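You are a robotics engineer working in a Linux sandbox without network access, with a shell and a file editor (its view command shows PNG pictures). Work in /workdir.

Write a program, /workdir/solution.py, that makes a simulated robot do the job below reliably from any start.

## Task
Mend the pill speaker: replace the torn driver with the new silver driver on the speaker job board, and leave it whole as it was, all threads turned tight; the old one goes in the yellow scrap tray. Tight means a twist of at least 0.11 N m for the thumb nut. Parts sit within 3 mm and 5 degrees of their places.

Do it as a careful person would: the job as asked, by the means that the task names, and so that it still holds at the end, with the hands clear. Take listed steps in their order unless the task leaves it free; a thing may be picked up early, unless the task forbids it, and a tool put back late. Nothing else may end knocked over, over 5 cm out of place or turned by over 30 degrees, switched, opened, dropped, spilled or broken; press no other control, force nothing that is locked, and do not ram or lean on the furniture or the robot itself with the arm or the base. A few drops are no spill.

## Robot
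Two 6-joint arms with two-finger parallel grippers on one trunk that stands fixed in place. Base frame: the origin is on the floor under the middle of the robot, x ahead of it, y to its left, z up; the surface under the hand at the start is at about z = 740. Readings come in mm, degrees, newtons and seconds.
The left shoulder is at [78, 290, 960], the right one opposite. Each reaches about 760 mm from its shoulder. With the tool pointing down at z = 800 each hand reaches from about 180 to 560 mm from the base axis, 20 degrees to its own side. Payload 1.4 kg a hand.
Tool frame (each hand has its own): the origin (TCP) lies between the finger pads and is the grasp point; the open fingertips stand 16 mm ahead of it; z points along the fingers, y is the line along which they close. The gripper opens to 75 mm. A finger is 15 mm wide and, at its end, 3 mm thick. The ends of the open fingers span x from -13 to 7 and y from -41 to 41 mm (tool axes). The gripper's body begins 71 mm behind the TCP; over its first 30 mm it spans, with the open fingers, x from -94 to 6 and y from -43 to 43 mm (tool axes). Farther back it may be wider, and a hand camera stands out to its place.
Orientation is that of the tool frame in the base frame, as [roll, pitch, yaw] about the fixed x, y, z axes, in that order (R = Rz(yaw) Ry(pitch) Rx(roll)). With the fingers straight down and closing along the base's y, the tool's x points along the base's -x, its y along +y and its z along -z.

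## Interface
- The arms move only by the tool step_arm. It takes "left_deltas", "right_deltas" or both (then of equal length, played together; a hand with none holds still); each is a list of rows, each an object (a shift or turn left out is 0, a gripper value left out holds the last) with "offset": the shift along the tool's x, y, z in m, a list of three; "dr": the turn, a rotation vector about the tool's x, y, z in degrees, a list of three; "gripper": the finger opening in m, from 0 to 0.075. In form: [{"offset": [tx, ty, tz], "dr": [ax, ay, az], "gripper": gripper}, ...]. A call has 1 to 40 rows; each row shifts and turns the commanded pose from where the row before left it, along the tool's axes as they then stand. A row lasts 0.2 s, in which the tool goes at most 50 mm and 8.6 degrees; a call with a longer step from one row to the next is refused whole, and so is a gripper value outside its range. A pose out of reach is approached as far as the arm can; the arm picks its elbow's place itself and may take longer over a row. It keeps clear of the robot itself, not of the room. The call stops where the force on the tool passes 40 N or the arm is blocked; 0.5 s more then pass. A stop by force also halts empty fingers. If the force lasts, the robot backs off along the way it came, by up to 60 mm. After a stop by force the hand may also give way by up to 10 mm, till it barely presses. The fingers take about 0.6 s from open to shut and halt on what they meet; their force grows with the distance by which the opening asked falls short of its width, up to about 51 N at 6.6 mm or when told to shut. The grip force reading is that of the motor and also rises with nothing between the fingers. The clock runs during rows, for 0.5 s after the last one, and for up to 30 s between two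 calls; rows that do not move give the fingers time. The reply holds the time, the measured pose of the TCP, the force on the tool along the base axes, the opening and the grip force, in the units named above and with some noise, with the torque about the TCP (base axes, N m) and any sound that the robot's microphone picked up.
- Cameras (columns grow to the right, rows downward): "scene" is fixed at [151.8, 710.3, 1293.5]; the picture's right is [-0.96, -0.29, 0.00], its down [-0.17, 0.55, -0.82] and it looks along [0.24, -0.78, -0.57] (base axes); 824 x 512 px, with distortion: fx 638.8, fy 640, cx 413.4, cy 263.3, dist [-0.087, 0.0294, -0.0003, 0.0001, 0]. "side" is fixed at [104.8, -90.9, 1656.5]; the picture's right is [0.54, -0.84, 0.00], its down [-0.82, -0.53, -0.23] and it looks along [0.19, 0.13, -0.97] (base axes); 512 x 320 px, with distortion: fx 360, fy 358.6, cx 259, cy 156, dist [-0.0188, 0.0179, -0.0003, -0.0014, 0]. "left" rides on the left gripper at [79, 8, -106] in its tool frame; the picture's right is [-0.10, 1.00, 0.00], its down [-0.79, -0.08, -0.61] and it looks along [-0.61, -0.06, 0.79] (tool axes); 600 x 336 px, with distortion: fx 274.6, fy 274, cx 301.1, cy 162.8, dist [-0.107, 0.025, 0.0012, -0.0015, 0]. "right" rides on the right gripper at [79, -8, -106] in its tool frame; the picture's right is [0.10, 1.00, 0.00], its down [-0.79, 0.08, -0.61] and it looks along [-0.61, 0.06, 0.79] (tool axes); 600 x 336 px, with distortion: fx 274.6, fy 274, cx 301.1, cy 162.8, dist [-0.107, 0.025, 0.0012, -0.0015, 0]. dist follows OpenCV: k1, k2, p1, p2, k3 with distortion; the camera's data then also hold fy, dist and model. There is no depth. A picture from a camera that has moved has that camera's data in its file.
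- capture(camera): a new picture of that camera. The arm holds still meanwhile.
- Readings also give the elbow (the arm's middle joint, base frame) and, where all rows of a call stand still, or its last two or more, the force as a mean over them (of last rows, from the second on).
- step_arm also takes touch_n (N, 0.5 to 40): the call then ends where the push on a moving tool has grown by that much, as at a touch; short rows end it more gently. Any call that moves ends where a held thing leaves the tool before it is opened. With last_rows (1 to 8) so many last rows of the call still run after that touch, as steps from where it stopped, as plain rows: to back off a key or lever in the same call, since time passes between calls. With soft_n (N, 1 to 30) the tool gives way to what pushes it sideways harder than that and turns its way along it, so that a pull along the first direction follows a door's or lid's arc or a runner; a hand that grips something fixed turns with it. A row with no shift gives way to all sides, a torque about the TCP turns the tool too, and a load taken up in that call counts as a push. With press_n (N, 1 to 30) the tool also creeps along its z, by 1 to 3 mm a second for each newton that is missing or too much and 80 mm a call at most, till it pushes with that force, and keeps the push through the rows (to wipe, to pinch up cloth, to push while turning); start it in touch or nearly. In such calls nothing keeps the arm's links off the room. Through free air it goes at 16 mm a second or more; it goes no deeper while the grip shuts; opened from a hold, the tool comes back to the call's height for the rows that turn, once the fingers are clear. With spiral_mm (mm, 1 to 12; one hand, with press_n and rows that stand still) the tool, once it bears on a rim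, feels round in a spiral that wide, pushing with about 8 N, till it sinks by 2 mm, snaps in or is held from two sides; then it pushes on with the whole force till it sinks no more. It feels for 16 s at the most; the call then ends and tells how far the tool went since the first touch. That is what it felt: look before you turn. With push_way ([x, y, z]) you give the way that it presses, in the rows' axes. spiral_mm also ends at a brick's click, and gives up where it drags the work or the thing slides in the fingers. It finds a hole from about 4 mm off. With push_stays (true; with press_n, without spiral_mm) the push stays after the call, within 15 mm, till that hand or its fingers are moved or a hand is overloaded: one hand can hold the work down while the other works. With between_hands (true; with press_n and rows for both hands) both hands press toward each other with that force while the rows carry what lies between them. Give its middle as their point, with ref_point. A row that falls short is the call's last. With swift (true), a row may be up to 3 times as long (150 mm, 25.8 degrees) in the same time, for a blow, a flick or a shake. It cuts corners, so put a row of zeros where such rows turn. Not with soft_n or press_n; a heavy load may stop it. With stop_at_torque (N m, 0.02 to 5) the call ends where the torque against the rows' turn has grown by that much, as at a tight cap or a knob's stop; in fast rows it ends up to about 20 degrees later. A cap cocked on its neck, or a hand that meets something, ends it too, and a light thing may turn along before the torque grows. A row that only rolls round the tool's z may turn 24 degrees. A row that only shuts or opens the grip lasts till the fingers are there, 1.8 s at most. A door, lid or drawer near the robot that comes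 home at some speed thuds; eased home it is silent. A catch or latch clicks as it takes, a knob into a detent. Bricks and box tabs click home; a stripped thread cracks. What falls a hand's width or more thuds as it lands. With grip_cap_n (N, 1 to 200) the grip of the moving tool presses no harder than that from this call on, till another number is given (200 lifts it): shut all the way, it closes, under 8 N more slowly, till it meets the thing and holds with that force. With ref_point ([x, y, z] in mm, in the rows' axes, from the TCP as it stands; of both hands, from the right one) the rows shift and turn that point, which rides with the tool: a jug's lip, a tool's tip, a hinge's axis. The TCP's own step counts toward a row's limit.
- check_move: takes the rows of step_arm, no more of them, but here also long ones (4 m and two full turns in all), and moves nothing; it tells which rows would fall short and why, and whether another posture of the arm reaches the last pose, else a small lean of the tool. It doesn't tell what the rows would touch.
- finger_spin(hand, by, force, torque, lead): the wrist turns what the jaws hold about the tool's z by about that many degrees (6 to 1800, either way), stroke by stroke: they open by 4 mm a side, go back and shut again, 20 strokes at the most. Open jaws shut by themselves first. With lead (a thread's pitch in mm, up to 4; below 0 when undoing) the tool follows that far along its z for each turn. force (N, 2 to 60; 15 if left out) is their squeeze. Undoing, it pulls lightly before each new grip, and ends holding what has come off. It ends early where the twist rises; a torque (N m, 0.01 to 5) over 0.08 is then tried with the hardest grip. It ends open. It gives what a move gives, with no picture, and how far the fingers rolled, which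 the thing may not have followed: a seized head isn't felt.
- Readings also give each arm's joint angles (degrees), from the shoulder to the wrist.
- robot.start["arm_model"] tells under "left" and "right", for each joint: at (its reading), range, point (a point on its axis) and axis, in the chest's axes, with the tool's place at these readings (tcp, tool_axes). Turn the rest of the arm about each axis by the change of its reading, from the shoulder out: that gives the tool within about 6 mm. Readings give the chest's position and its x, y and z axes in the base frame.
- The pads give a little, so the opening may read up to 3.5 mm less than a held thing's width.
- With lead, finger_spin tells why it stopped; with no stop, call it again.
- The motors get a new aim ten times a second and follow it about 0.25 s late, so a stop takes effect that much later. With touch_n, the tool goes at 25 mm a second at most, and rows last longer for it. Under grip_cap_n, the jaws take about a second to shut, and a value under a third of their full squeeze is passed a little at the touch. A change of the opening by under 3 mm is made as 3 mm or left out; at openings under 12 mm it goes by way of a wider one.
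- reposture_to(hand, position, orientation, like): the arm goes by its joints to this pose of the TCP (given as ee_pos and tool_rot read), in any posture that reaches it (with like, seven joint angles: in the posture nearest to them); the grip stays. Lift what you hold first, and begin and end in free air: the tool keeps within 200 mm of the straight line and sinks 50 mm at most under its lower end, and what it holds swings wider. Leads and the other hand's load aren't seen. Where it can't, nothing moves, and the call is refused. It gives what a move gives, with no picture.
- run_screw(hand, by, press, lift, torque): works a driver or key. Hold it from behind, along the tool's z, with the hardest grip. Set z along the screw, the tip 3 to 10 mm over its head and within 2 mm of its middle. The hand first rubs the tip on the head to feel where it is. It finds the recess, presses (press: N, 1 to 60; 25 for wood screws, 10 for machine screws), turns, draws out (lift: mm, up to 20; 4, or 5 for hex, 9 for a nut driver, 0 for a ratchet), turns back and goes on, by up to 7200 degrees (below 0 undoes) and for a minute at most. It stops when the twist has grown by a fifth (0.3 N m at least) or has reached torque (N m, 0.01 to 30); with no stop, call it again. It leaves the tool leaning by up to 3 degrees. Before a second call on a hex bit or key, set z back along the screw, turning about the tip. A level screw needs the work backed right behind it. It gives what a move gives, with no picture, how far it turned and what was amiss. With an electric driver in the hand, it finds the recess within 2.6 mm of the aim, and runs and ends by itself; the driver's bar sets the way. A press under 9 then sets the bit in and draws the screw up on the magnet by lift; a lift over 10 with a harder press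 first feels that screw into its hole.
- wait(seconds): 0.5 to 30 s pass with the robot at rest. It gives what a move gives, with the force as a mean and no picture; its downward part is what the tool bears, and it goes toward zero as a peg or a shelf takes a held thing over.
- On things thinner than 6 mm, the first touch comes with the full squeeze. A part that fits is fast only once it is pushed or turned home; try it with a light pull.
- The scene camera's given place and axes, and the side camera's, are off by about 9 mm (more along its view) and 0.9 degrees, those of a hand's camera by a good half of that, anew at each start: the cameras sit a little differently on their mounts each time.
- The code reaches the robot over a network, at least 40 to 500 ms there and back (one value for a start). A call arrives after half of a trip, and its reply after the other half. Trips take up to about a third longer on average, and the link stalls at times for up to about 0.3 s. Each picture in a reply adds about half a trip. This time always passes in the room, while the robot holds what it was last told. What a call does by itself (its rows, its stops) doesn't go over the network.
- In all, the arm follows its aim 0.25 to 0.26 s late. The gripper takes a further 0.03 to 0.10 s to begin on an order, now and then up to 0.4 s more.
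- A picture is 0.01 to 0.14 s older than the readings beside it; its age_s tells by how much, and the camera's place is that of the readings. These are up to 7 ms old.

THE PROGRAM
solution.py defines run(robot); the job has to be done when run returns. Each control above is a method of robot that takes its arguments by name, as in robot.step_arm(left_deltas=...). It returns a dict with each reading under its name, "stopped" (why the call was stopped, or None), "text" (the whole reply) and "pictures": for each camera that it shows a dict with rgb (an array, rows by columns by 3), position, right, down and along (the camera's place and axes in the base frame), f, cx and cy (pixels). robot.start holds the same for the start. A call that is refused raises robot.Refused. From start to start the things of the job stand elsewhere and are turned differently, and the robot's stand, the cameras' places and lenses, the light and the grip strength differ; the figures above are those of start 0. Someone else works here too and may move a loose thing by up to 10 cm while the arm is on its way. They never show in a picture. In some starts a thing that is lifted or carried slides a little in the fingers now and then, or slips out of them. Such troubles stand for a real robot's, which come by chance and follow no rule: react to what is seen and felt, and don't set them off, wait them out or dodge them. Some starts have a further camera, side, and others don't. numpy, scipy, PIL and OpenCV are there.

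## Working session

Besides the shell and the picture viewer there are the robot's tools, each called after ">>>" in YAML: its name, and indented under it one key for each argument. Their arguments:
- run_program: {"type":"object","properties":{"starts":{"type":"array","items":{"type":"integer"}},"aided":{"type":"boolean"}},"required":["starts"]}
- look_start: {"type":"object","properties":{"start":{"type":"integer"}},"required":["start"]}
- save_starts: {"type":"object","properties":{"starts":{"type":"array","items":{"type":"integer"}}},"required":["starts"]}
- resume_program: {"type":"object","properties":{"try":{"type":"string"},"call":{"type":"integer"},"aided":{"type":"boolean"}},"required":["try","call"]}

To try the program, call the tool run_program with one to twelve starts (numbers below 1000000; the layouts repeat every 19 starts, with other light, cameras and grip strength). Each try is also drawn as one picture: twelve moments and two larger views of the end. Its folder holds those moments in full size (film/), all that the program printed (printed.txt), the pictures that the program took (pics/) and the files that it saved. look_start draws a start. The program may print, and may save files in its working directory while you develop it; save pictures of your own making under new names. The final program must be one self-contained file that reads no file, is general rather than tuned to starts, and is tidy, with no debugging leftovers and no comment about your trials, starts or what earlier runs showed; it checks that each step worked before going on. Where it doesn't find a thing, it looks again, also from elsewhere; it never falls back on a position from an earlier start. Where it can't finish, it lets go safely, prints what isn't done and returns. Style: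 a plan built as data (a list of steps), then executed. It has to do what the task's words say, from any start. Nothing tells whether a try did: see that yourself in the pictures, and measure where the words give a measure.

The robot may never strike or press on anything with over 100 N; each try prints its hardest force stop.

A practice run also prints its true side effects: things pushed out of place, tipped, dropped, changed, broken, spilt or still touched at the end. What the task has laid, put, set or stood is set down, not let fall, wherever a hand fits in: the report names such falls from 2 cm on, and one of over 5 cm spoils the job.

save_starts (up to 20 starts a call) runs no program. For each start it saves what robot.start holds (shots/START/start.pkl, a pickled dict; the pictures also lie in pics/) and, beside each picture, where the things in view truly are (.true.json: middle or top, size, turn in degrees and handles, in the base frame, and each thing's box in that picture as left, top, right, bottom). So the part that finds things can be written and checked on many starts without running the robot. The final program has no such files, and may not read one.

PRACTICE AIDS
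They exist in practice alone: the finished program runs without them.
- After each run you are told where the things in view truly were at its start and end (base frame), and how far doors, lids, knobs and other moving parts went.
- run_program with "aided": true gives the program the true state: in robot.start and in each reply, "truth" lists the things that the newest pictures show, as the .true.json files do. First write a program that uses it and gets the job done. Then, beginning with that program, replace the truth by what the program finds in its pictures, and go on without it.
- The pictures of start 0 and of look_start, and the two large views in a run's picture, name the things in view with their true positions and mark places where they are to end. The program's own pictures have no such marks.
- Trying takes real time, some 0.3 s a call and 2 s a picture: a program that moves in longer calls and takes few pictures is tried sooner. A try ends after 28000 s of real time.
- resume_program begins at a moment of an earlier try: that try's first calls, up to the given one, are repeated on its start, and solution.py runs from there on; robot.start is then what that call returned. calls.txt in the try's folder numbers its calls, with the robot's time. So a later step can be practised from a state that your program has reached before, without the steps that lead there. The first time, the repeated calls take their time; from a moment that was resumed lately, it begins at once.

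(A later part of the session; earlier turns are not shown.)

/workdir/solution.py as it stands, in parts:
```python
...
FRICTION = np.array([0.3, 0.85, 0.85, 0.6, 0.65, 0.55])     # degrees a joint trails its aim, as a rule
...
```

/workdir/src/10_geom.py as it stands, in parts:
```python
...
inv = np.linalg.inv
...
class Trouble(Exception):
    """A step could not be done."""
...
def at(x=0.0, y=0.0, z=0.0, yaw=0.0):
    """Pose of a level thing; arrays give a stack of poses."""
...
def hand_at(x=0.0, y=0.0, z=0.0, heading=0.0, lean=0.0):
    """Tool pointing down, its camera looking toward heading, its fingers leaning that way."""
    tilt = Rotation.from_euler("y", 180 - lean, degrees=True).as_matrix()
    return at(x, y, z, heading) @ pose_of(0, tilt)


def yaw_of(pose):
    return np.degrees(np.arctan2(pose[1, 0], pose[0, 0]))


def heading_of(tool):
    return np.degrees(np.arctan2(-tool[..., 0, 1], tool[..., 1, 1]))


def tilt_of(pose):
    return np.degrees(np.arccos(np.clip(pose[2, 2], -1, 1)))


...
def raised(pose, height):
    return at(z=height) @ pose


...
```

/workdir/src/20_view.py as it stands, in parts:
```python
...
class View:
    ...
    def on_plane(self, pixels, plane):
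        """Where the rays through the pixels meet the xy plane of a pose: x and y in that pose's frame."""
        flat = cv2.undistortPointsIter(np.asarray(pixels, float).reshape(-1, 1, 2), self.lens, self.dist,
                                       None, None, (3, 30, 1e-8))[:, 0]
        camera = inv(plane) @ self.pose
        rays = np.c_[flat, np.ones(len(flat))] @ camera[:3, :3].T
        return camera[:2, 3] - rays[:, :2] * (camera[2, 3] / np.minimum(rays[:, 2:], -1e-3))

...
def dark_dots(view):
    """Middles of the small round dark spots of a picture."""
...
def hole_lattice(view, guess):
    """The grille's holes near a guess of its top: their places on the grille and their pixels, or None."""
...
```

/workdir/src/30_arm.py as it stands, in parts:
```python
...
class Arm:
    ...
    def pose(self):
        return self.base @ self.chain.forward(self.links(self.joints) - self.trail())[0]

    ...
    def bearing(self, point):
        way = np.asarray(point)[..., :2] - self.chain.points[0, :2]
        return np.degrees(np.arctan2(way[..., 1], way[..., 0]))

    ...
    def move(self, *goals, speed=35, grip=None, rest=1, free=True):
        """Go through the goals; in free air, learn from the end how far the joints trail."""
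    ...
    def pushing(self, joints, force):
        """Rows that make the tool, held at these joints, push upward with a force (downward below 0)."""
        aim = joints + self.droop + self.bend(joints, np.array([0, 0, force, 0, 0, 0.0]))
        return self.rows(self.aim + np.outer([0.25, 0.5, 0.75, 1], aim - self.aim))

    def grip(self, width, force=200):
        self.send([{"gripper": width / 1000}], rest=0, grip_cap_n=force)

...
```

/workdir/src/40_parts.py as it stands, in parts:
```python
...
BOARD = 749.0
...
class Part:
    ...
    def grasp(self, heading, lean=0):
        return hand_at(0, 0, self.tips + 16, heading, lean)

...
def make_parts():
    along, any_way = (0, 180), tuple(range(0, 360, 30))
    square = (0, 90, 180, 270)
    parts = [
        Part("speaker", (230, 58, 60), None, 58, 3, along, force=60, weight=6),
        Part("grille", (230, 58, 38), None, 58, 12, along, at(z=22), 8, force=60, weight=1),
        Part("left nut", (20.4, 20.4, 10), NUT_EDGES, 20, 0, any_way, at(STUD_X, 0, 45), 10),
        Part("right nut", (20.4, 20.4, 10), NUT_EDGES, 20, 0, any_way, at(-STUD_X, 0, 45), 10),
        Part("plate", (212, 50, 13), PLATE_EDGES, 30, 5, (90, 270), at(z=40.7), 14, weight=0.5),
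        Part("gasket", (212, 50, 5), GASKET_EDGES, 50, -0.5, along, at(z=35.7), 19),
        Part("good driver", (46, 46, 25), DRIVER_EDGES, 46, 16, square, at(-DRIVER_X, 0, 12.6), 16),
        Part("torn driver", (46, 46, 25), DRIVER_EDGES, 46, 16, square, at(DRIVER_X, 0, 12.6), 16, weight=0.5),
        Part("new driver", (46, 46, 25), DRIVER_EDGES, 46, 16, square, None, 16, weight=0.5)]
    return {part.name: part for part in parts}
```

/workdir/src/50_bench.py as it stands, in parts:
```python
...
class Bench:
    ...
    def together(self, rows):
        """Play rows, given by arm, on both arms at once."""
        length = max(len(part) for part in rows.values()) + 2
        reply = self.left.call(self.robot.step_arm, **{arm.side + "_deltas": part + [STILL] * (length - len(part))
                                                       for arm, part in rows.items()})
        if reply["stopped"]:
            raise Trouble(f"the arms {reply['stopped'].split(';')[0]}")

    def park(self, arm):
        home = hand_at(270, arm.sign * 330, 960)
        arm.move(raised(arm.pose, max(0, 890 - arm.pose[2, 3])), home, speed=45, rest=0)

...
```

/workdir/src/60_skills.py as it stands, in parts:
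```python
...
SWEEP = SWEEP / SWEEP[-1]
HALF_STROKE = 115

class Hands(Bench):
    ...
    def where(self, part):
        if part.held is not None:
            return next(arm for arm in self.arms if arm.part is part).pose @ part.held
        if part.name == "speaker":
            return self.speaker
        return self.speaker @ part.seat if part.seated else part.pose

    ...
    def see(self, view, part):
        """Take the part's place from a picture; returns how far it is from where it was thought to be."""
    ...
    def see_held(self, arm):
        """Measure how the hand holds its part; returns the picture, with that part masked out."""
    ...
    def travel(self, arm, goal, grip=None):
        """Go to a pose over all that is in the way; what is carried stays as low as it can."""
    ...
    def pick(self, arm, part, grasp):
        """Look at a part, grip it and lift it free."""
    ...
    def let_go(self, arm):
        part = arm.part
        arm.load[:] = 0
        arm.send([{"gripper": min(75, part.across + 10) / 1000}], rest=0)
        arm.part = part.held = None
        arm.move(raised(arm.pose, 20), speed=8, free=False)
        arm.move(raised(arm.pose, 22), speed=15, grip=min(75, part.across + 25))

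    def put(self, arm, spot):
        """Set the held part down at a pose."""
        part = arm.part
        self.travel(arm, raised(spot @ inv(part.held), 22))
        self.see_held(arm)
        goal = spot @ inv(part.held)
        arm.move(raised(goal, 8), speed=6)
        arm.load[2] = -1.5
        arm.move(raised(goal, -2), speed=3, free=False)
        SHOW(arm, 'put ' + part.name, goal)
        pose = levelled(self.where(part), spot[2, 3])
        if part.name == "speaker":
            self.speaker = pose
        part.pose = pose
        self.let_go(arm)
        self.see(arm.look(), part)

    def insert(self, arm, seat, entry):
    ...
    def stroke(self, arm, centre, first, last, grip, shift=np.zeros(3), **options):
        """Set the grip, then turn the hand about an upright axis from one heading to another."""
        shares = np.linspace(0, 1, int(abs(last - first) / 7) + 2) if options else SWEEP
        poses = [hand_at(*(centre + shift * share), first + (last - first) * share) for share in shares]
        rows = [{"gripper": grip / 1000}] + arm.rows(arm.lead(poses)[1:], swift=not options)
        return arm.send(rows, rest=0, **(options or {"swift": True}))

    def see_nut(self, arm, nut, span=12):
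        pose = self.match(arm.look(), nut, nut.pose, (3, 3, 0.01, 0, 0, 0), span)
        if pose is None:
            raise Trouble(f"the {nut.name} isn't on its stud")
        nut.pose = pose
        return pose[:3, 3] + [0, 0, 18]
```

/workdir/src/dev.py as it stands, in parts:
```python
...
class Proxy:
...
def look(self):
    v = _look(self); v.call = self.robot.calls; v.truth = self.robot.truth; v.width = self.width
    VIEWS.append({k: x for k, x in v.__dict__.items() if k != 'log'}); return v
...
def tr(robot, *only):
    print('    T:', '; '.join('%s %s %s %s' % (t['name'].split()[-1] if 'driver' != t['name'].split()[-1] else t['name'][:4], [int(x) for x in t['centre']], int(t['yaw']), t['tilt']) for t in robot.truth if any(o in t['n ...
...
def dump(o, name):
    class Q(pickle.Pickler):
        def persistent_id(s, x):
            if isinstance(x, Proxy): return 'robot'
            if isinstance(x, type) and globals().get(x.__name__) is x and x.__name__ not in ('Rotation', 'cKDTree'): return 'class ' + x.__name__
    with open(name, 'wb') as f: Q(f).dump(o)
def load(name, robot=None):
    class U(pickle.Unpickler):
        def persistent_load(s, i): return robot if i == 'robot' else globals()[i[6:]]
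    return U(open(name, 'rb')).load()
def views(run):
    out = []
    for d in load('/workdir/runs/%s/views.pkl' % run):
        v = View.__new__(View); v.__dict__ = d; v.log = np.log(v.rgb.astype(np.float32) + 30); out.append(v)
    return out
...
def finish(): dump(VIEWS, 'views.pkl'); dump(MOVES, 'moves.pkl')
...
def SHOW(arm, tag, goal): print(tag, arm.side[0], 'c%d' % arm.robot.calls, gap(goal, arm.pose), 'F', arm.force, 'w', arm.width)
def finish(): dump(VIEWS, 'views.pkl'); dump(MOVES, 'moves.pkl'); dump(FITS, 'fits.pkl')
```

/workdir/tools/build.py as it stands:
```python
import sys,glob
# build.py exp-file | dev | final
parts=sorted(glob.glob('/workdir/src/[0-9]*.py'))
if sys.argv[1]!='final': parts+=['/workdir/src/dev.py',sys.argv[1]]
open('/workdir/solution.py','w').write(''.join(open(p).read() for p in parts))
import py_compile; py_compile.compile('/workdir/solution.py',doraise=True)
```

```bash
cd /workdir && for f in exp/e3.py exp/e6.py exp/x9.py exp/e9.py tools/ld.py tools/vs.py; do echo "#### $f"; cat $f; done; cat runs/019_start0/printed.txt | cut -c1-200 | head -80
```

```text
#### exp/e3.py
def run(robot):
    robot = Proxy(robot, 48); b = load('/workdir/runs/010_start0/cal.pkl', robot); L, R = b.arms
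    st = pickle.load(open('/workdir/shots/0/start.pkl', 'rb'))
    for a in b.arms: a.given_mount = inv(tool_reading(st, a.side)) @ camera_reading(st['pictures'][a.side])
    try:
        S = b.speaker
        hold = S @ hand_at(-35, 0, 17, 0, 36); pull = S @ hand_at(35, 0, 51, 180, 45)
        R.move(raised(hold, 90), speed=45); R.move(raised(hold, 62), speed=15); show(R, 'hover', raised(hold, 62))
        R.move(hold, speed=12); show(R, 'hold', hold); R.settle(hold, 1.2); show(R, 'hold', hold)
        L.move(raised(pull, 70), speed=45); L.move(raised(pull, 35), speed=15); L.move(pull, speed=12); show(L, 'pull', pull); L.settle(pull, 1.2); show(L, 'pull', pull)
        dump(b, 'prepull.pkl'); print('checkpoint', robot.calls)
        R.grip(0); L.grip(0); show(R); show(L); robot.capture(camera='scene'); tr(robot, 'housing', 'grille')
        qr, ql, z0 = R.joints, L.joints, L.pose[2, 3]
        for F in range(4, 38, 3):
            b.together({R: R.pushing(qr, -min(F + 12, 38)), L: L.pushing(ql, F)})
            print(F, 'L', gap(pull, L.pose), L.force, L.width, 'R', gap(hold, R.pose), R.force, R.width)
            if L.pose[2, 3] > z0 + 22: break
        robot.capture(camera='scene'); tr(robot, 'housing', 'grille')
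        dump(b, 'pulled.pkl'); print('checkpoint', robot.calls)
    finally:
        dump(VIEWS, 'views.pkl')
#### exp/e6.py
def short(rep): return [l for l in rep['text'].split('\n') if not l.startswith(('right_', 'chest', 'left_'))]
def run(robot):
    robot = Proxy(robot, 61); b = load('/workdir/runs/013_start0/prepull.pkl', robot); L, R = b.arms
    try:
        S = b.speaker
        hold = S @ hand_at(-35, 0, 17, 0, 36); pull = S @ hand_at(35, 0, 51, 180, 45)
        R.grip(0); L.grip(0)
        qr, ql, z0 = R.joints, L.joints, L.pose[2, 3]
        for F in range(8, 32, 3):
            b.together({R: R.pushing(qr, -min(F + 8, 33)), L: L.pushing(ql, F)})
            if L.pose[2, 3] > z0 + 7: break
        b.together({R: R.pushing(qr, 0), L: L.pushing(L.joints, 3)})
        R.grip(75); R.move(S @ at(-45, 0, 30) @ inv(S) @ hold, S @ at(-90, 0, 110) @ inv(S) @ hold, speed=15); b.park(R)
        L.move(raised(pull, 55), speed=8)
        there = at(230, 220, BOARD - 22, 90) @ inv(S) @ pull
        aim = L.aim; rows = L.rows(L.path([raised(there, 75), there], 30)); L.aim = aim
        print(len(rows), robot.check_move(left_deltas=rows)['text'])
        there = at(410, 300, BOARD - 22, 130) @ inv(S) @ pull
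        L.move(raised(there, 75), speed=25); L.move(raised(there, 15), speed=15); L.move(raised(there, -3), speed=5); show(L, 'set', there)
        L.grip(75); L.move(raised(there, 70), speed=15); robot.capture(camera='scene'); tr(robot, 'housing', 'grille')
        # reposture test with the right arm
        for goal in (hand_at(300, -250, 950, 10, 5), hand_at(330, -200, 930, 20, 10), hand_at(330, -200, 925, 20, 10)):
            q = R.chain.inverse(goal, R.joints)[0]; t = robot.time
            rep = robot.reposture_to(hand='right', position=goal[:3, 3].tolist(), orientation=Rotation.from_matrix(goal[:3, :3]).as_euler('xyz', degrees=True).tolist(), like=np.insert(q, 2, 0).tolist())
            R.note(rep); np.set_printoptions(precision=2); print('repo', robot.time - t, R.joints - q, short(rep)); R.aim = q
            for s in (1, -1):
                q1 = q + s * 3; R.send(R.rows(q + np.outer([.25, .5, .75, 1], q1 - q)), rest=2); print('  lag', R.aim - R.joints)
            np.set_printoptions(precision=1)
        head = yaw_of(S) - 90
        nut = hand_at(*placed(S, [93, 0, 62]), head)
        L.move(raised(nut, 90), speed=45); L.move(raised(nut, 40), grip=36, speed=15); L.look()
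        L.move(raised(nut, 15), speed=8); L.look(); L.move(nut, speed=8); show(L, 'nut', nut); L.settle(nut); show(L, 'nut', nut); L.look()
        dump(b, 'atnut.pkl'); print('checkpoint', robot.calls, L.joints)
        for k in range(2):
            rep = robot.finger_spin(hand='left', by=-360, force=20, lead=-1.0); L.note(rep); show(L, 'spun', nut)
            print(short(rep), L.joints); L.look(); tr(robot, 'housing', 'nut')
    finally:
        dump(VIEWS, 'views.pkl')
#### exp/x9.py
SWEEP = np.r_[0, np.cumsum([8, 16] + [22] * 8 + [16, 10, 5, 2.0])]
SWEEP = SWEEP / SWEEP[-1]
def sweep(arm, centre, first, last, rise=0, bias=np.zeros(3), grip=None):
    poses = [hand_at(*(centre + [0, 0, rise * k] + bias * k), first + (last - first) * k) for k in SWEEP]
    arm.send([{'gripper': grip / 1000}] + arm.rows(arm.lead(poses)[1:], swift=True), rest=0, swift=True)
def see_nut(arm, guess):
    v = arm.look(); p, a = fit_shape([v], at(*guess), [(NUT, BRASS)], [10, 10, .01, 0, 0, 0], (14, 8, 4, 2, 2)); return p[:3, 3], a
def over_nut(b, arm, n, heading):
    top = hand_at(*(n + [0, 0, 18]), heading)
    arm.move(raised(arm.pose, max(0, 860 - arm.pose[2, 3])), raised(top, 50), speed=45, grip=36); n, a = see_nut(arm, n)
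    top = hand_at(*(n + [0, 0, 18]), heading); arm.move(raised(top, 25), top, speed=10); n, a = see_nut(arm, n); print('over nut', n, a, gap(top, arm.pose))
    return n
def carry(b, arm, goal, clear):
    arm.move(raised(arm.pose, clear - arm.pose[2, 3]), speed=10); arm.move(raised(goal, clear - goal[2, 3]), speed=25); arm.move(raised(goal, 10), speed=12); arm.move(raised(goal, -2), speed=4, free=False); show(arm, 'put', goal)
#### exp/e9.py
exec(open('/workdir/exp/x9.py').read())
def run(robot):
    robot = Proxy(robot, 101); b = load('/workdir/runs/016_start0/atnut.pkl', robot); L, R = b.arms
    for a in b.arms: a.droop, a.friction = np.zeros(6), FRICTION.copy()
    try:
        S = b.speaker; W = 114; nuts = []
        for u, spot in ((93, (315, 175)), (-93, (305, 125))):
            n = placed(S, [u, 0, 45]); h = b.bearing(L, n)
            n = over_nut(b, L, n, h - W); bias = np.zeros(3); free = False
            for k in range(24):
                c = n + [0, 0, 18]
                sweep(L, c, h - W, h + W, 0.5, grip=17); m1 = gap(hand_at(*c, h + W), L.pose); w = L.width; f = L.reply['left_finger_force']; lag = L.aim[5] - L.joints[5]
                n[2] = min(n[2] + 0.48, 804)
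                if u < 0 and k >= 11:
                    z = L.pose[2, 3]; here = L.pose; L.move(raised(here, 9), speed=5, free=False); L.look()
                    dz = tru(robot, 'nut', n)['centre'][2] - tru(robot, 'plate')['centre'][2]; print('   lift', '%.1f' % (L.pose[2, 3] - z), L.force, dz, tru(robot, 'plate')['tilt'], tru(robot, 'nut', n)['centre'])
                    if L.pose[2, 3] - z > 5 and tru(robot, 'plate')['tilt'] < 1: free = True; break
                    L.move(here, speed=5, free=False)
                c = n + [0, 0, 18]
                sweep(L, c, h + W, h - W, bias=bias, grip=36); n, a = see_nut(L, n); e = L.pose[:3, 3] - n - [0, 0, 18]; bias = np.clip(bias - 0.6 * e, -6, 6)
                t = tru(robot, 'nut', n)
                print(k, 'c%d t%.0f' % (robot.calls, robot.time), m1[:3], e, '%.2f' % a, w, f, '%.1f' % lag, t['centre'], t['yaw'], t['tilt'])
                if t['tilt'] > 25 or t['centre'][2] < 795 or w < 10: break
                if k == 20: L.grip(17); free = True; break
            if free:
                off = L.pose[2, 3] - n[2]; goal = hand_at(*spot, BOARD + off, b.bearing(L, spot))
                L.move(raised(L.pose, 20), speed=6, free=False); L.look(); tr(robot, 'nut', 'housing')
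                carry(b, L, goal, 845); L.look(); L.grip(40); L.move(raised(goal, 50), speed=15); L.look(); tr(robot, 'nut', 'housing')
            nuts.append(n)
        d = nuts[0] - nuts[1]; b.speaker = S = at(*(nuts[0] + nuts[1])[:2] / 2, BOARD, np.degrees(np.arctan2(d[1], d[0]))); print('S', S[:3, 3], yaw_of(S), norm(d[:2]))
        for heading, lean in ((-90, 10), (180, 15)):
            L.move(raised(L.pose, 30), viewpoint(placed(S, [0, 0, 45]), yaw_of(S) + heading, lean, 190), grip=75); L.look()
        dump(b, 'nonuts.pkl'); print('checkpoint', robot.calls)
        g = S @ hand_at(0, 0, 48, 180)
        L.move(raised(g, 30), speed=20); L.look(); L.move(g, speed=10); show(L, 'plate', g); L.look(); L.grip(0, 30); show(L, 'plate', g); L.look()
        here = L.pose
        for dz in (8, 16, 30):
            L.move(raised(here, dz), speed=4, free=False); show(L, 'up', here); L.look(); tr(robot, 'plate', 'gasket', 'housing')
        robot.capture(camera='scene')
        goal = raised(at(235, 225, BOARD, 90) @ inv(S) @ here, -36); carry(b, L, goal, 835); L.look(); L.grip(70); L.move(raised(goal, 50), speed=15); L.look(); tr(robot, 'plate', 'gasket', 'housing')
        for heading, lean in ((-90, 10), (180, 15)):
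            L.move(raised(L.pose, 30), viewpoint(placed(S, [0, 0, 35]), yaw_of(S) + heading, lean, 190), grip=75); L.look()
        g = S @ hand_at(48, 0, 43, 180)
        L.move(raised(g, 35), speed=20, grip=66); L.look(); L.move(g, speed=10); show(L, 'driver', g); L.look(); L.grip(0, 30); show(L, 'driver', g); L.look()
        here = L.pose
        for dz in (10, 20, 40):
            L.move(raised(here, dz), speed=4, free=False); show(L, 'up', here); L.look(); tr(robot, 'torn', 'housing')
        robot.capture(camera='scene')
        goal = hand_at(294, -117, here[2, 3] - 9, -32 - 30); carry(b, L, goal, 845); L.look(); L.grip(62); L.move(raised(goal, 50), speed=15); L.look(); tr(robot, 'torn', 'tray')
        for u, heading, lean, dist in ((0, -90, 10, 190), (48, 180, 15, 170), (48, -90, 0, 150), (48, -90, 30, 170)):
            L.move(raised(L.pose, 30), viewpoint(placed(S, [u, 0, 25]), yaw_of(S) + heading, lean, dist), grip=75); L.look()
        dump(b, 'empty.pkl'); print('checkpoint', robot.calls, L.friction * 10, L.droop * 10)
    finally:
        finish()
#### tools/ld.py
import glob
for f in sorted(glob.glob('/workdir/src/[0-9]*.py'))+['/workdir/src/dev.py']: exec(compile(open(f).read(),f,'exec'))
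np.set_printoptions(precision=2)
def sheet(ims,cols,name='tmp/a.png',scale=1):
    ims=[cv2.resize(np.ascontiguousarray(i),None,fx=scale,fy=scale,interpolation=cv2.INTER_CUBIC if scale>1 else cv2.INTER_AREA) for i in ims]
    while len(ims)%cols: ims.append(ims[0]*0)
    cv2.imwrite(name,np.vstack([np.hstack(ims[i:i+cols]) for i in range(0,len(ims),cols)])[...,::-1])
def lab(v,mask=False):
    im=v.rgb.copy()
    if mask: im[v.free==0]//=2; im[v.free==0,0]+=60
    cv2.putText(im,str(v.call),(3,16),0,.6,(255,255,0),2); return im
#### tools/vs.py
# vs.py run cols scale [calls...]  -> tmp/a.png
import sys
exec(open('tools/ld.py').read())
vs=views(sys.argv[1]); want=[int(a) for a in sys.argv[4:]]
print([v.call for v in vs])
sheet([lab(v) for v in vs if not want or v.call in want],int(sys.argv[2]),scale=float(sys.argv[3]))
over nut [441.4 181.7 794. ] 0.7906976744186046 [-1.1  0.9 -1.2  0.2  0.3 -0.2]
0 c108 t186 [-0.9  1.7 -1.3] [-1.5  2.6 -3.4] 0.58 19.0 15.2 1.8 [435.0, 181.0, 799.0] 111.0 0
1 c111 t195 [-1.3 -1.1 -2.6] [-0.3  1.  -3.4] 0.70 19.0 14.5 1.2 [435.0, 182.0, 800.0] -28.0 0
2 c114 t203 [-1.8 -0.5 -2.4] [-0.7 -1.7 -1.5] 0.74 19.0 16.7 1.8 [434.0, 184.0, 800.0] -162.0 0
3 c117 t212 [-1.8  1.4 -0.7] [-1.   0.3 -0.9] 0.88 18.9 17.0 1.7 [433.0, 184.0, 801.0] 65.0 0
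4 c120 t220 [-1.1  0.3 -0.3] [-0.5  1.3 -0.5] 0.93 19.0 14.7 1.8 [433.0, 184.0, 801.0] -69.0 0
5 c123 t228 [-1.2 -1.5  0.4] [-0.7 -0.6  0.9] 0.91 19.0 14.6 1.4 [432.0, 184.0, 802.0] 156.0 0
6 c126 t236 [-1.4  0.5  1.2] [-0.  -1.4  0.2] 0.93 18.9 14.4 1.9 [432.0, 185.0, 802.0] 21.0 0
7 c129 t245 [-1.1  0.2  0.7] [ 0.2  1.3 -0.3] 0.90 18.9 14.6 1.7 [432.0, 185.0, 803.0] -112.0 0
8 c132 t254 [-1.1 -0.8  0.1] [-0.5 -0.5 -0.6] 0.91 19.0 15.3 1.9 [431.0, 185.0, 803.0] 113.0 0
9 c135 t262 [-1.3 -0.4  0.1] [ 0.  -0.5  0.3] 0.95 18.9 14.5 1.7 [431.0, 185.0, 804.0] -81.0 0
10 c138 t270 [-2.  -1.3  0.1] [-0.5 -1.2  0. ] 0.84 19.6 20.1 2.9 [430.0, 186.0, 804.0] -86.0 0
11 c141 t278 [-1.7  0.3  0. ] [-0.8 -1.2 -0.4] 0.65 20.1 20.1 1.5 [429.0, 186.0, 804.0] 83.0 0
12 c144 t287 [-2.2 -1.6 -0.7] [-0.3  0.9 -0.4] 0.63 19.7 20.3 1.8 [429.0, 186.0, 804.0] 84.0 0
13 c147 t295 [-2.1 -2.  -0.9] [ 0.9  0.3 -0.1] 0.62 19.7 20.5 1.8 [428.0, 187.0, 804.0] 85.0 0
   ! 148 step_arm stopped in row 10 (left hand): the held thing left the tool; the commanded pose is now the measured one None
14 c150 t304 [-13.8  -4.3   1.6] [-2.6  1.8  1.7] 0.60 16.0 0.0 0.0 [434.0, 187.0, 804.0] 81.0 0
   ! 151 step_arm stopped in row 9 (left hand): the held thing left the tool; the commanded pose is now the measured one None
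15 c153 t311 [-12.2   3.9   3.7] [ 1.  -1.3  0.4] 0.53 15.5 0.0 0.0 [436.0, 187.0, 804.0] 85.0 0
   ! 154 step_arm stopped in row 10 (left hand): the held thing left the tool; the commanded pose is now the measured one None
16 c156 t320 [-11.6  -3.1   0.8] [-4.7  2.9 -0.1] 0.63 16.0 0.3 0.0 [445.0, 187.0, 804.0] 76.0 0
17 c159 t328 [-3.3 -2.  -0.1] [ 5.1 -4.  -0.9] 0.60 18.9 13.8 2.4 [444.0, 188.0, 804.0] -64.0 0
18 c162 t336 [-1.9 -3.6 -1.4] [1.7 4.5 0.6] 0.50 18.9 13.9 2.5 [445.0, 188.0, 804.0] 157.0 0
19 c165 t344 [-2.4 -7.4  0.6] [ 1. -1. -0.] 0.49 18.9 10.6 2.5 [445.0, 188.0, 804.0] 25.0 0
20 c168 t353 [-2.7 -2.9 -0.7] [ 1.7 -0.1  1.4] 0.48 18.9 13.8 2.4 [445.0, 189.0, 804.0] -107.0 0
    T: housing [417, 100, 776] -108 0; nut [446, 188, 804] -107 0; nut [388, 12, 799] -108 0
put l c175 t366 [316.9 177.  766.6] miss [ 1.9  2.  -1.9 -0.  -0.3 -0.8] F [-1.3  2.1  2.7] w 16.8 0.1
    T: housing [417, 100, 776] -108 0; nut [446, 188, 804] -107 0; nut [388, 12, 799] -108 0
over nut [375.   11.7 794. ] 0.1111111111111111 [-1.1  1.4  0.3 -0.1 -0.6 -0.6]
0 c186 t387 [13.8 -9.5  7.2] [-3.5 -5.6 -3.6] 0.25 16.7 0.0 1.5 [376.0, 19.0, 799.0] -112.0 0
   ! 187 step_arm stopped in row 6 (left hand): the held thing left the tool; the commanded pose is now the measured one None
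1 c189 t395 [ 5.2 -9.2  2.3] [-1.3  7.  -0.7] 0.58 16.8 0.1 0.0 [377.0, 18.0, 799.0] -112.0 0
2 c192 t403 [ 0.2 -0.9 -0. ] [ 0.6  2.  -1. ] 0.42 18.9 14.6 1.9 [379.0, 18.0, 799.0] 90.0 0
3 c195 t411 [-0.6 -1.7 -0.5] [-0.1  0.3 -0.6] 0.51 19.0 14.9 1.8 [380.0, 17.0, 800.0] -49.0 0
4 c198 t420 [ 0.4 -1.8 -0.2] [-0.8  0.9 -0.5] 0.49 18.9 14.9 2.0 [381.0, 16.0, 800.0] 178.0 0
5 c201 t428 [ 0.2 -1.3  0.1] [-0.8  1.5  0.3] 0.63 18.9 15.0 2.0 [383.0, 15.0, 801.0] 44.0 0
6 c204 t436 [-2.2 -0.2  0.9] [ 2.6 -3.5 -0.1] 0.59 18.9 14.5 1.9 [382.0, 16.0, 801.0] -94.0 0
7 c207 t444 [-1.9 -0.7  0.4] [1.8 0.9 0.7] 0.67 19.0 14.6 2.0 [382.0, 16.0, 802.0] 131.0 0
8 c210 t453 [-2.4 -2.1  1.7] [1.8 0.3 0.5] 0.60 19.0 14.7 2.1 [381.0, 16.0, 802.0] -6.0 0
9 c213 t461 [-1.8 -1.9  1.1] [0.6 0.5 0.1] 0.62 19.0 14.3 2.0 [381.0, 16.0, 803.0] -143.0 0
10 c216 t469 [-1.4 -0.6  0.9] [-2.  -0.7 -1.3] 0.58 18.9 16.8 2.1 [381.0, 16.0, 803.0] 84.0 0
   lift 5.1 [ 0.2  0.3 -2.5] 13.0 0 [379.0, 17.0, 809.0]
    T: housing [413, 103, 776] -110 0; nut [445, 190, 804] -110 0; nut [377, 17, 824] -43 4
put l c225 t488 [303.7 125.6 770.8] miss [-1.3  0.6 -0.4  0.4  0.4 -0.2] F [-0.3 -0.4  1.7] w 18.9 14.7
    T: housing [413, 103, 776] -110 0; nut [445, 190, 804] -110 0; nut [298, 125, 754] -150 0
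S [420.6 104.9 749. ] 68.96836270136724 187.9339281055643
checkpoint 233
plate l c236 t502 [419.6 104.7 798.7] miss [-0.9 -0.2  1.7 -0.1  0.3  0.1] F [-0.3 -1.   2.6] w 75.0 0.1
plate l c238 t505 [418.7 105.1 797.8] miss [-1.9  0.2  0.8 -0.   0.5  0.3] F [-0.2 -0.1  2.5] w 49.6 29.5
up l c240 t507 [416.6 106.6 801.3] miss [-2.1  1.5  3.7  0.5  0.9  0. ] F [-0.5  0.  -4.1] w 49.6 30.4
    T: housing [413, 103, 776] -110 0; gasket [412, 104, 791] -110 1; plate [412, 104, 800] -110 1
up l c242 t509 [418.3 105.5 810.4] miss [-0.4  0.4 12.7  0.1  0.3  0. ] F [ 2.7 -1.4 -3.1] w 49.6 30.2
    T: housing [413, 103, 776] -110 0; gasket [414, 103, 800] -110 1; plate [414, 103, 809] -110 1
up l c244 t511 [415.3 106.7 822. ] miss [-3.4  1.6 24.4  0.6  1.2  0.1] F [ 0.7  0.8 -4.4] w 49.6 30.2
    T: housing [413, 103, 776] -110 0; gasket [411, 104, 812] -110 2; plate [411, 104, 821] -110 2
put l c250 t521 [229.2 229.1 764.9] miss [-3.9  4.6  3.3  0.8  0.5  0.2] F [-3.4  0.7 13.3] w 49.6 29.5
    T: housing [413, 103, 776] -110 0; gasket [222, 227, 751] -89 0; plate [222, 227, 760] -89 0
driver l c261 t537 [439.  149.3 793.2] miss [ 1.2 -0.4  1.2  0.1 -0.1 -0.8] F [-0.5  0.3  1.9] w 65.6 0.0
driver l c263 t539 [437.5 149.6 791.4] miss [-0.3 -0.1 -0.6  0.4  0.2 -0.9] F [-1.1  0.9  1.9] w 45.2 29.8
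up l c265 t541 [435.8 150.9 796.4] miss [-1.8  1.2  5.   0.4  1.   0. ] F [ 1.1  0.3 -3.3] w 45.2 29.8
    T: housing [414, 103, 776] -111 0; torn [431, 148, 780] -111 1
up l c267 t544 [435.9 151.1 807.3] miss [-1.6  1.4 15.9  0.6  1.   0.1] F [ 0.7 -1.2 -3.1] w 45.2 29.5
    T: housing [414, 103, 776] -111 0; torn [430, 148, 791] -111 1
up l c269 t546 [435.9 150.  827.6] miss [-1.6  0.4 36.2  0.7  0.9 -0.2] F [ 0.2 -0.3 -2.8] w 45.2 29.9
    T: housing [414, 103, 776] -111 0; torn [431, 148, 811] -112 1
Traceback (most recent call last):
  File "solution.py", line 809, in run
    goal = hand_at(294, -117, here[2, 3] - 9, -32 - 30); carry(b, L, goal, 845); L.look(); L.grip(62); L.move(raised(goal, 50), speed=15); L.look(); tr(robot, 'torn', 'tray')
                                                         ~~~~~^^^^^^^^^^^^^^^^^
  File "<string>", line 14, in carry
  File "solution.py", line 527, in move
    self.send(self.rows(self.path(goals, speed), grip), rest)
                        ~~~~~~~~~^^^^^^^^^^^^^^
  File "solution.py", line 515, in path
    return self.lead(poses)
           ~~~~~~~~~^^^^^^^
```

View /workdir/start0/pics/000_scene.png

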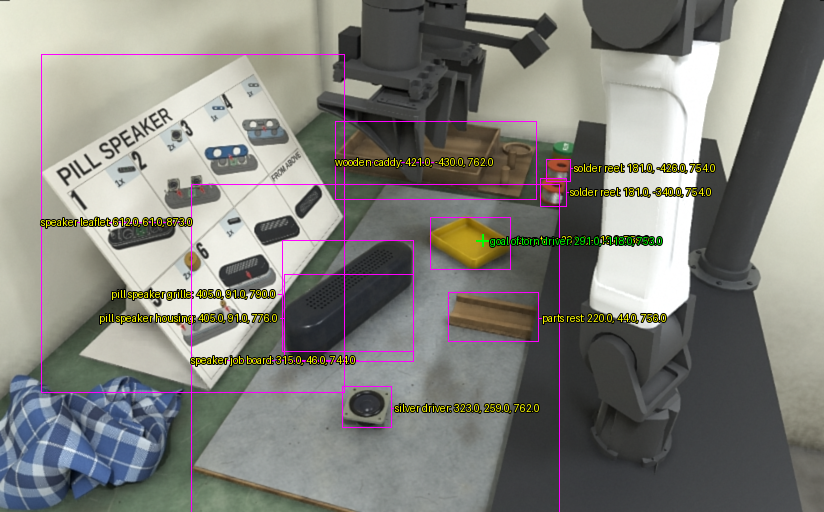

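```bash
cd /workdir && cat >> src/60_skills.py <<'EOF'

    def over_nut(self, arm, nut, swing):
        """Put the open fingers round a nut on its stud; returns the bearing about which the strokes swing."""
        facing = arm.bearing(self.where(nut)[:3, 3])
        self.travel(arm, hand_at(*self.where(nut)[:3, 3] + [0, 0, 65], facing), grip=36)
        self.see(arm.look(), self.parts["speaker"])
        nut.pose = self.where(nut)
        arm.move(hand_at(*nut.pose[:3, 3] + [0, 0, 45], facing + swing))
        goal = hand_at(*self.see_nut(arm, nut), facing + swing)
        arm.move(raised(goal, 12), goal, speed=8)
        return facing

    def swing_back(self, arm, nut, first, last, bias):
        """Open, turn back and see the nut again; returns the bias that lands the next swing on it."""
        self.stroke(arm, nut.pose[:3, 3] + [0, 0, 18], first, last, 36, bias)
        centre = self.see_nut(arm, nut)
        return np.clip(bias - 0.6 * (arm.pose[:3, 3] - centre), -6, 6)

    def unscrew(self, arm, nut):
        """Turn a nut off its stud, and end holding it."""
        facing, bias = self.over_nut(arm, nut, -HALF_STROKE), np.zeros(3)
        first, last = facing - HALF_STROKE, facing + HALF_STROKE
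        for count in range(1, 20):
            self.stroke(arm, nut.pose[:3, 3] + [0, 0, 18], first, last, 17, np.array([0, 0, 0.5]))
            nut.pose = raised(nut.pose, min(0.5, BOARD + 50 - nut.pose[2, 3]))
            SHOW(arm, 'stroke %d' % count, hand_at(*nut.pose[:3, 3] + [0, 0, 18], last))
            if count >= 8:
                here = arm.pose
                arm.move(raised(here, 12), speed=5, free=False)
                SHOW(arm, 'lift', here)
                if arm.pose[2, 3] - here[2, 3] > 5.5:
                    nut.held, nut.seated, arm.part = inv(here) @ at(*here[:2, 3], nut.pose[2, 3]), False, nut
                    arm.move(raised(here, 24), speed=6, free=False)
                    self.see_held(arm)
                    return
                arm.move(here, speed=5, free=False)
            bias = self.swing_back(arm, nut, last, first, bias)
        raise Trouble(f"the {nut.name} doesn't come off")

    # -- the grille

    def pull_grille(self, holder, puller):
        """One hand keeps the housing down while the other draws the grille off."""
        grille, frame = self.parts["grille"], self.speaker
        hold, pull = frame @ HOLD, frame @ PULL
        for arm in self.arms:
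            arm.grip(0)
        held_at, pulled_at, before = holder.joints, puller.joints, puller.pose
        for force in range(8, 34, 3):
            self.together({holder: holder.pushing(held_at, -min(force + 8, 33)), puller: puller.pushing(pulled_at, force)})
            SHOW(puller, 'pull %d' % force, before)
            if puller.pose[2, 3] > before[2, 3] + 7:
                break
        self.together({holder: holder.pushing(held_at, 0), puller: puller.pushing(puller.joints, 3)})
        holder.grip(75)
        holder.move(frame @ at(-45, 0, 30) @ HOLD, frame @ at(-90, 0, 110) @ HOLD, speed=15)
        self.park(holder)
        grille.held, grille.seated, puller.part = inv(before) @ frame @ grille.seat, False, grille
        puller.load[2] = grille.weight
        puller.move(raised(pull, 50), speed=8, free=False)
        self.see_held(puller)
EOF
sed -i 's/^HALF_STROKE = 115/HALF_STROKE = 115\nHOLD, PULL = hand_at(-35, 0, 17, 0, 36), hand_at(35, 0, 51, 180, 45)/' src/60_skills.py
sed -i 's/at(z=22), 8, force=60/at(z=22), 24, force=60/' src/40_parts.py
cat >> src/dev.py <<'EOF'
def upgrade(b, robot):
    b.__class__ = Hands; b.parts = make_parts(); b.left.other, b.right.other = b.right, b.left
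    for a in b.arms: a.droop, a.friction, a.part, a.unsure = np.zeros(6), FRICTION.copy(), None, False
def mark(b, name):
    dump(b, name + '.pkl'); print('==== %s call %d t %.0f' % (name, b.robot.calls, b.robot.time))
EOF
cat > exp/e10.py <<'EOF'
def run(robot):
    robot = Proxy(robot, 61); b = load('/workdir/runs/013_start0/prepull.pkl', robot); upgrade(b, robot); L, R = b.arms; P = b.parts
    try:
        b.pull_grille(R, L); b.put(L, at(420, 315, BOARD, 135)); tr(robot, 'grille', 'housing'); print(P['grille'].pose[:3, 3], yaw_of(P['grille'].pose)); mark(b, 'grille')
        for name, spot in (('left nut', (315, 175)), ('right nut', (305, 125))):
            b.unscrew(L, P[name]); tr(robot, 'nut', 'housing')
            b.put(L, at(*spot, BOARD, L.bearing(spot) - heading_of(inv(P[name].held)))); tr(robot, 'nut', 'housing'); print(P[name].pose[:3, 3]); mark(b, name[:-4])
        b.pick(L, P['plate'], P['plate'].grasp(270)); tr(robot, 'plate', 'gasket')
        b.put(L, at(245, 230, BOARD, 90)); tr(robot, 'plate', 'gasket'); print(P['plate'].pose[:3, 3], yaw_of(P['plate'].pose)); mark(b, 'plate')
        b.pick(L, P['gasket'], P['gasket'].grasp(180)); tr(robot, 'plate', 'gasket')
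        b.put(L, at(345, 15, BOARD, 80)); tr(robot, 'plate', 'gasket'); print(P['gasket'].pose[:3, 3], yaw_of(P['gasket'].pose)); mark(b, 'gasket')
    finally:
        finish()
EOF
python tools/build.py exp/e10.py
```

```text
(no output)
```

```bash
cd /workdir && sed -i "s/(315, 175)), ('right nut', (305, 125))/(365, 200)), ('right nut', (340, 150))/; s/at(245, 230, BOARD, 90)/at(203, 215, BOARD, 90)/; s/at(345, 15, BOARD, 80)/at(272, 190, BOARD, 93)/" exp/e10.py && python tools/build.py exp/e10.py && python - <<'EOF'
exec(open('tools/ld.py').read())
b=load('runs/013_start0/prepull.pkl'); print(b.speaker[:3,3], yaw_of(b.speaker), b.left.__dict__.keys())
EOF
```

```text
[409.05  93.52 749.  ] 70.51001956583785 dict_keys(['robot', 'side', 'sign', 'chain', 'errors', 'base', 'mount', 'load', 'reply', 'joints', 'width', 'force', 'aim', 'given_mount'])
```

>>> resume_program:
  try: "013_start0"
  call: 61
  aided: true

```text
start 0: the program crashed; ended at 130 s after 13 calls; force stops 0; side effects: pill grille is still touched; picture: runs/020_start0/film.png
truly, at the start (base frame, mm): pill speaker housing middle [405.0, 91.0, 776.0], turned -109.0 degrees; silver driver middle [323.0, 259.0, 762.0], turned -83.0 degrees; pill speaker grille middle [405.0, 91.0, 790.0], turned -109.0 degrees; yellow scrap tray top [291.0, -118.0, 753.0], turned 148.0 degrees; scrap tray middle [291.0, -118.0, 759.0], turned -32.0 degrees; speaker job board middle [315.0, 46.0, 744.0], turned -89.0 degrees; parts rest middle [220.0, 44.0, 756.0], turned -89.0 degrees; solder reel middle [181.0, -340.0, 754.0], turned -85.0 degrees; speaker leaflet middle [612.0, 61.0, 873.0], turned -90.0 degrees; solder reel middle [181.0, -426.0, 754.0], turned -94.0 degrees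; wooden caddy middle [421.0, -430.0, 762.0], turned -90.0 degrees
truly, at the end (base frame, mm): pill speaker housing middle [406.0, 91.0, 776.0], turned -109.0 degrees; silver driver middle [323.0, 259.0, 762.0], turned -83.0 degrees; silver driver middle [390.0, 46.0, 775.0], turned -109.0 degrees; driver gasket middle [406.0, 91.0, 787.0], turned -109.0 degrees; clamp plate middle [406.0, 91.0, 796.0], turned -109.0 degrees; thumb nut middle [437.0, 179.0, 799.0], turned -109.0 degrees; thumb nut middle [376.0, 3.0, 799.0], turned -109.0 degrees; pill speaker grille middle [404.0, 92.0, 835.0], turned -109.0 degrees; torn driver middle [422.0, 136.0, 775.0], turned -109.0 degrees; yellow scrap tray top [291.0, -118.0, 753.0], turned 148.0 degrees; speaker job board middle [315.0, 46.0, 744.0], turned -89.0 degrees; speaker leaflet middle [612.0, 61.0, 873.0], turned -90.0 degrees; solder reel middle [181.0, -340.0, 754.0], turned -85.0 degrees; parts rest middle [220.0, 44.0, 756.0], turned -89.0 degrees; solder reel middle [181.0, -426.0, 754.0], turned -94.0 degrees; wooden caddy middle [421.0, -430.0, 762.0], turned -90.0 degrees
pull 8 l c64 [-0.  -0.1  0.2 -0.1  0.1  0. ] F [ 3.9 -0.2 -3.1] w 57.1
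pull 11 l c65 [ 0.1  0.3  0.4 -0.2  0.1  0.1] F [ 0.9 -0.1 -6. ] w 57.1
pull 14 l c66 [ 0.   0.3  0.6 -0.3  0.1  0.1] F [ 4.7 -0.2 -8.7] w 57.1
pull 17 l c67 [ 0.  -0.2  6.6 -0.4  0.3  0.1] F [  0.7   0.1 -10. ] w 57.1
pull 20 l c68 [-0.6 -0.3 11.6 -0.4  0.5  0.3] F [  1.1   0.  -11.4] w 57.1
Traceback (most recent call last):
  File "solution.py", line 1175, in run
    b.pull_grille(R, L); b.put(L, at(420, 315, BOARD, 135)); tr(robot, 'grille', 'housing'); print(P['grille'].pose[:3, 3], yaw_of(P['grille'].pose)); mark(b, 'grille')
    ~~~~~~~~~~~~~^^^^^^
  File "solution.py", line 1091, in pull_grille
    self.see_held(puller)
    ~~~~~~~~~~~~~^^^^^^^^
  File "solution.py", line 894, in see_held
    raise Trouble(f"the {part.name} has moved in the fingers")
<run_path>.Trouble: the grille has moved in the fingers
```

```bash
cd /workdir && python tools/vs.py 020_start0 1 2 && python - <<'EOF'
exec(open('tools/ld.py').read())
v=views('020_start0')[-1]
print(len(dark_dots(v)), v.tool[:3,3])
g=at(409,93.5,809+45,70.5)
print(hole_lattice(v,g) is None)
px=dark_dots(v); print(v.on_plane(px,g).round(1)[:100].T)
EOF
```

```text
[74]
293 [419.24 126.75 846.56]
True
[[155.7 155.3 155.1 156.1 156.3 156.1 154.7 156.1 155.8 155.7 155.7 155.3 155.  155.5 154.4 156.3 154.5 154.3 155.6 155.6 154.  154.5 157.9 153.1 154.2 153.1 152.9 153.2 152.5 154.  153.4 152.4
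  154.  153.1 151.9 151.8 151.7 152.2 152.2 151.9 151.4 152.4 151.2 151.1 150.9 150.9 150.7 150.6 150.5 151.5 150.3 150.3 150.9 150.2 150.1 150.2 149.9 150.  149.8 149.7 149.5 149.5 149.4 149.4
  152.  149.2 149.2 149.2 149.  149.  148.8 149.8 148.9 148.8 148.7 149.9 149.3 148.7 148.5 148.6 148.6 148.5 148.3 148.4 148.3 148.1 148.  148.  148.  147.8 148.6 147.7 147.2 148.9 147.7 147.6
  147.8 146.  146.3 143.4]
 [-13.8 -20.2 -26.4  -9.3  -7.4  -8.8 -28.9  -8.1  -9.6 -10.2 -10.5 -13.8 -17.8 -10.9 -28.7  -5.4 -18.  -22.5  -6.5  -6.9 -26.  -13.8   6.5 -31.6 -12.5 -22.9 -24.3 -18.5 -32.6  -9.2 -13.8 -31.9
   -8.2 -14.2 -34.3 -33.  -34.1 -20.6 -18.8 -23.3 -33.6 -14.6 -33.4 -33.2 -35.  -33.  -34.8 -32.7 -34.6 -15.  -34.4 -35.8 -19.3 -34.2 -35.6 -32.3 -35.3 -34.  -33.9 -35.1 -36.6 -34.9 -36.4 -34.7
   -4.9 -34.5 -36.1 -32.2 -34.3 -35.9 -37.5 -19.7 -34.1 -35.7 -37.2 -15.5 -24.3 -35.4 -36.9 -31.2 -33.7 -35.2 -36.7 -33.5 -35.  -36.4 -36.2 -33.1 -34.6 -36.  -20.2 -35.7 -39.2 -11.5 -24.  -24.9
  -20.5 -21.1 -14.9 -22.1]]
```

View /workdir/tmp/a.png

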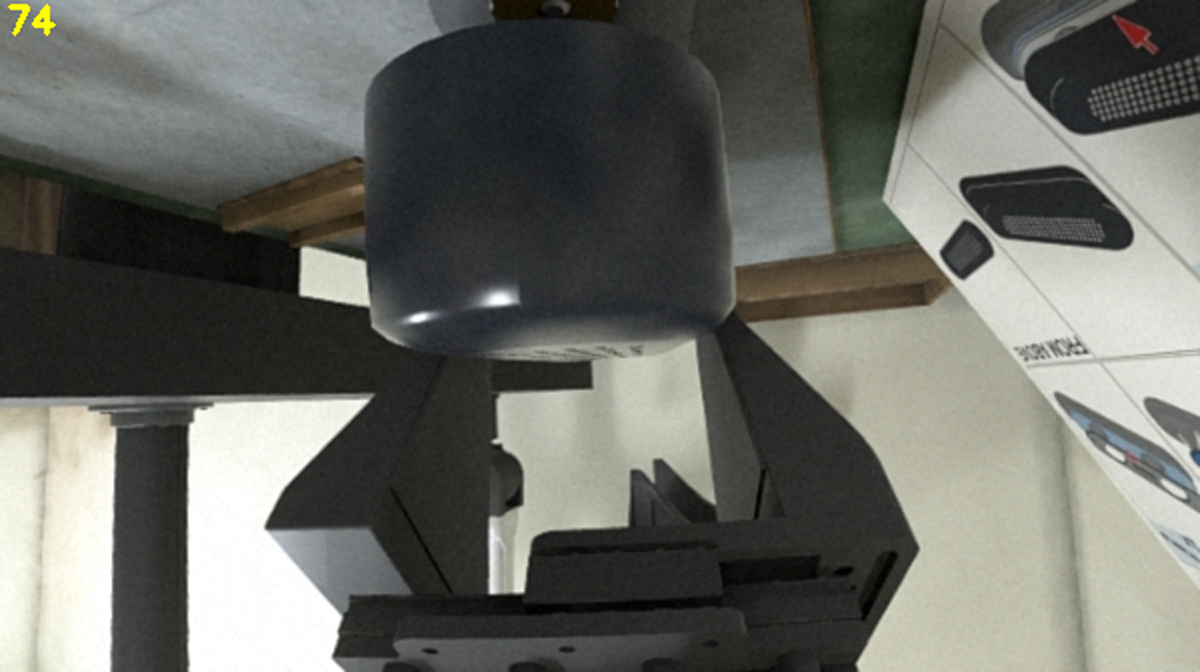

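```bash
cd /workdir && python - <<'EOF'
import re
p='src/60_skills.py'; s=open(p).read()
s=s.replace('''        arm.move(raised(arm.pose, 20), speed=8, free=False)
        arm.move(raised(arm.pose, 22), speed=15, grip=min(75, part.across + 25))
''','''        arm.move(raised(arm.pose, part.size[2] - part.tips + 12), speed=8, rest=0)
        heading = heading_of(inv(self.where(part)) @ arm.pose)
        self.travel(arm, raised(self.where(part) @ part.grasp(heading), 45), grip=min(75, part.across + 25))
        return self.see(arm.look(), part)
''')
s=s.replace('''        self.see_held(arm)
        goal = spot @ inv(part.held)
''','''        if tilt_of(-arm.pose) < 30:
            self.see_held(arm)
        goal = spot @ inv(part.held)
''')
s=s.replace('''        self.let_go(arm)
        self.see(arm.look(), part)
''','''        self.let_go(arm)
''')
s=s.replace('''        puller.move(raised(pull, 50), speed=8, free=False)
        self.see_held(puller)
''','''        puller.move(raised(pull, 50), speed=8, free=False)
        SHOW(puller, 'pulled', pull)
''')
open(p,'w').write(s)
EOF
python tools/build.py exp/e10.py
```

```text
(no output)
```

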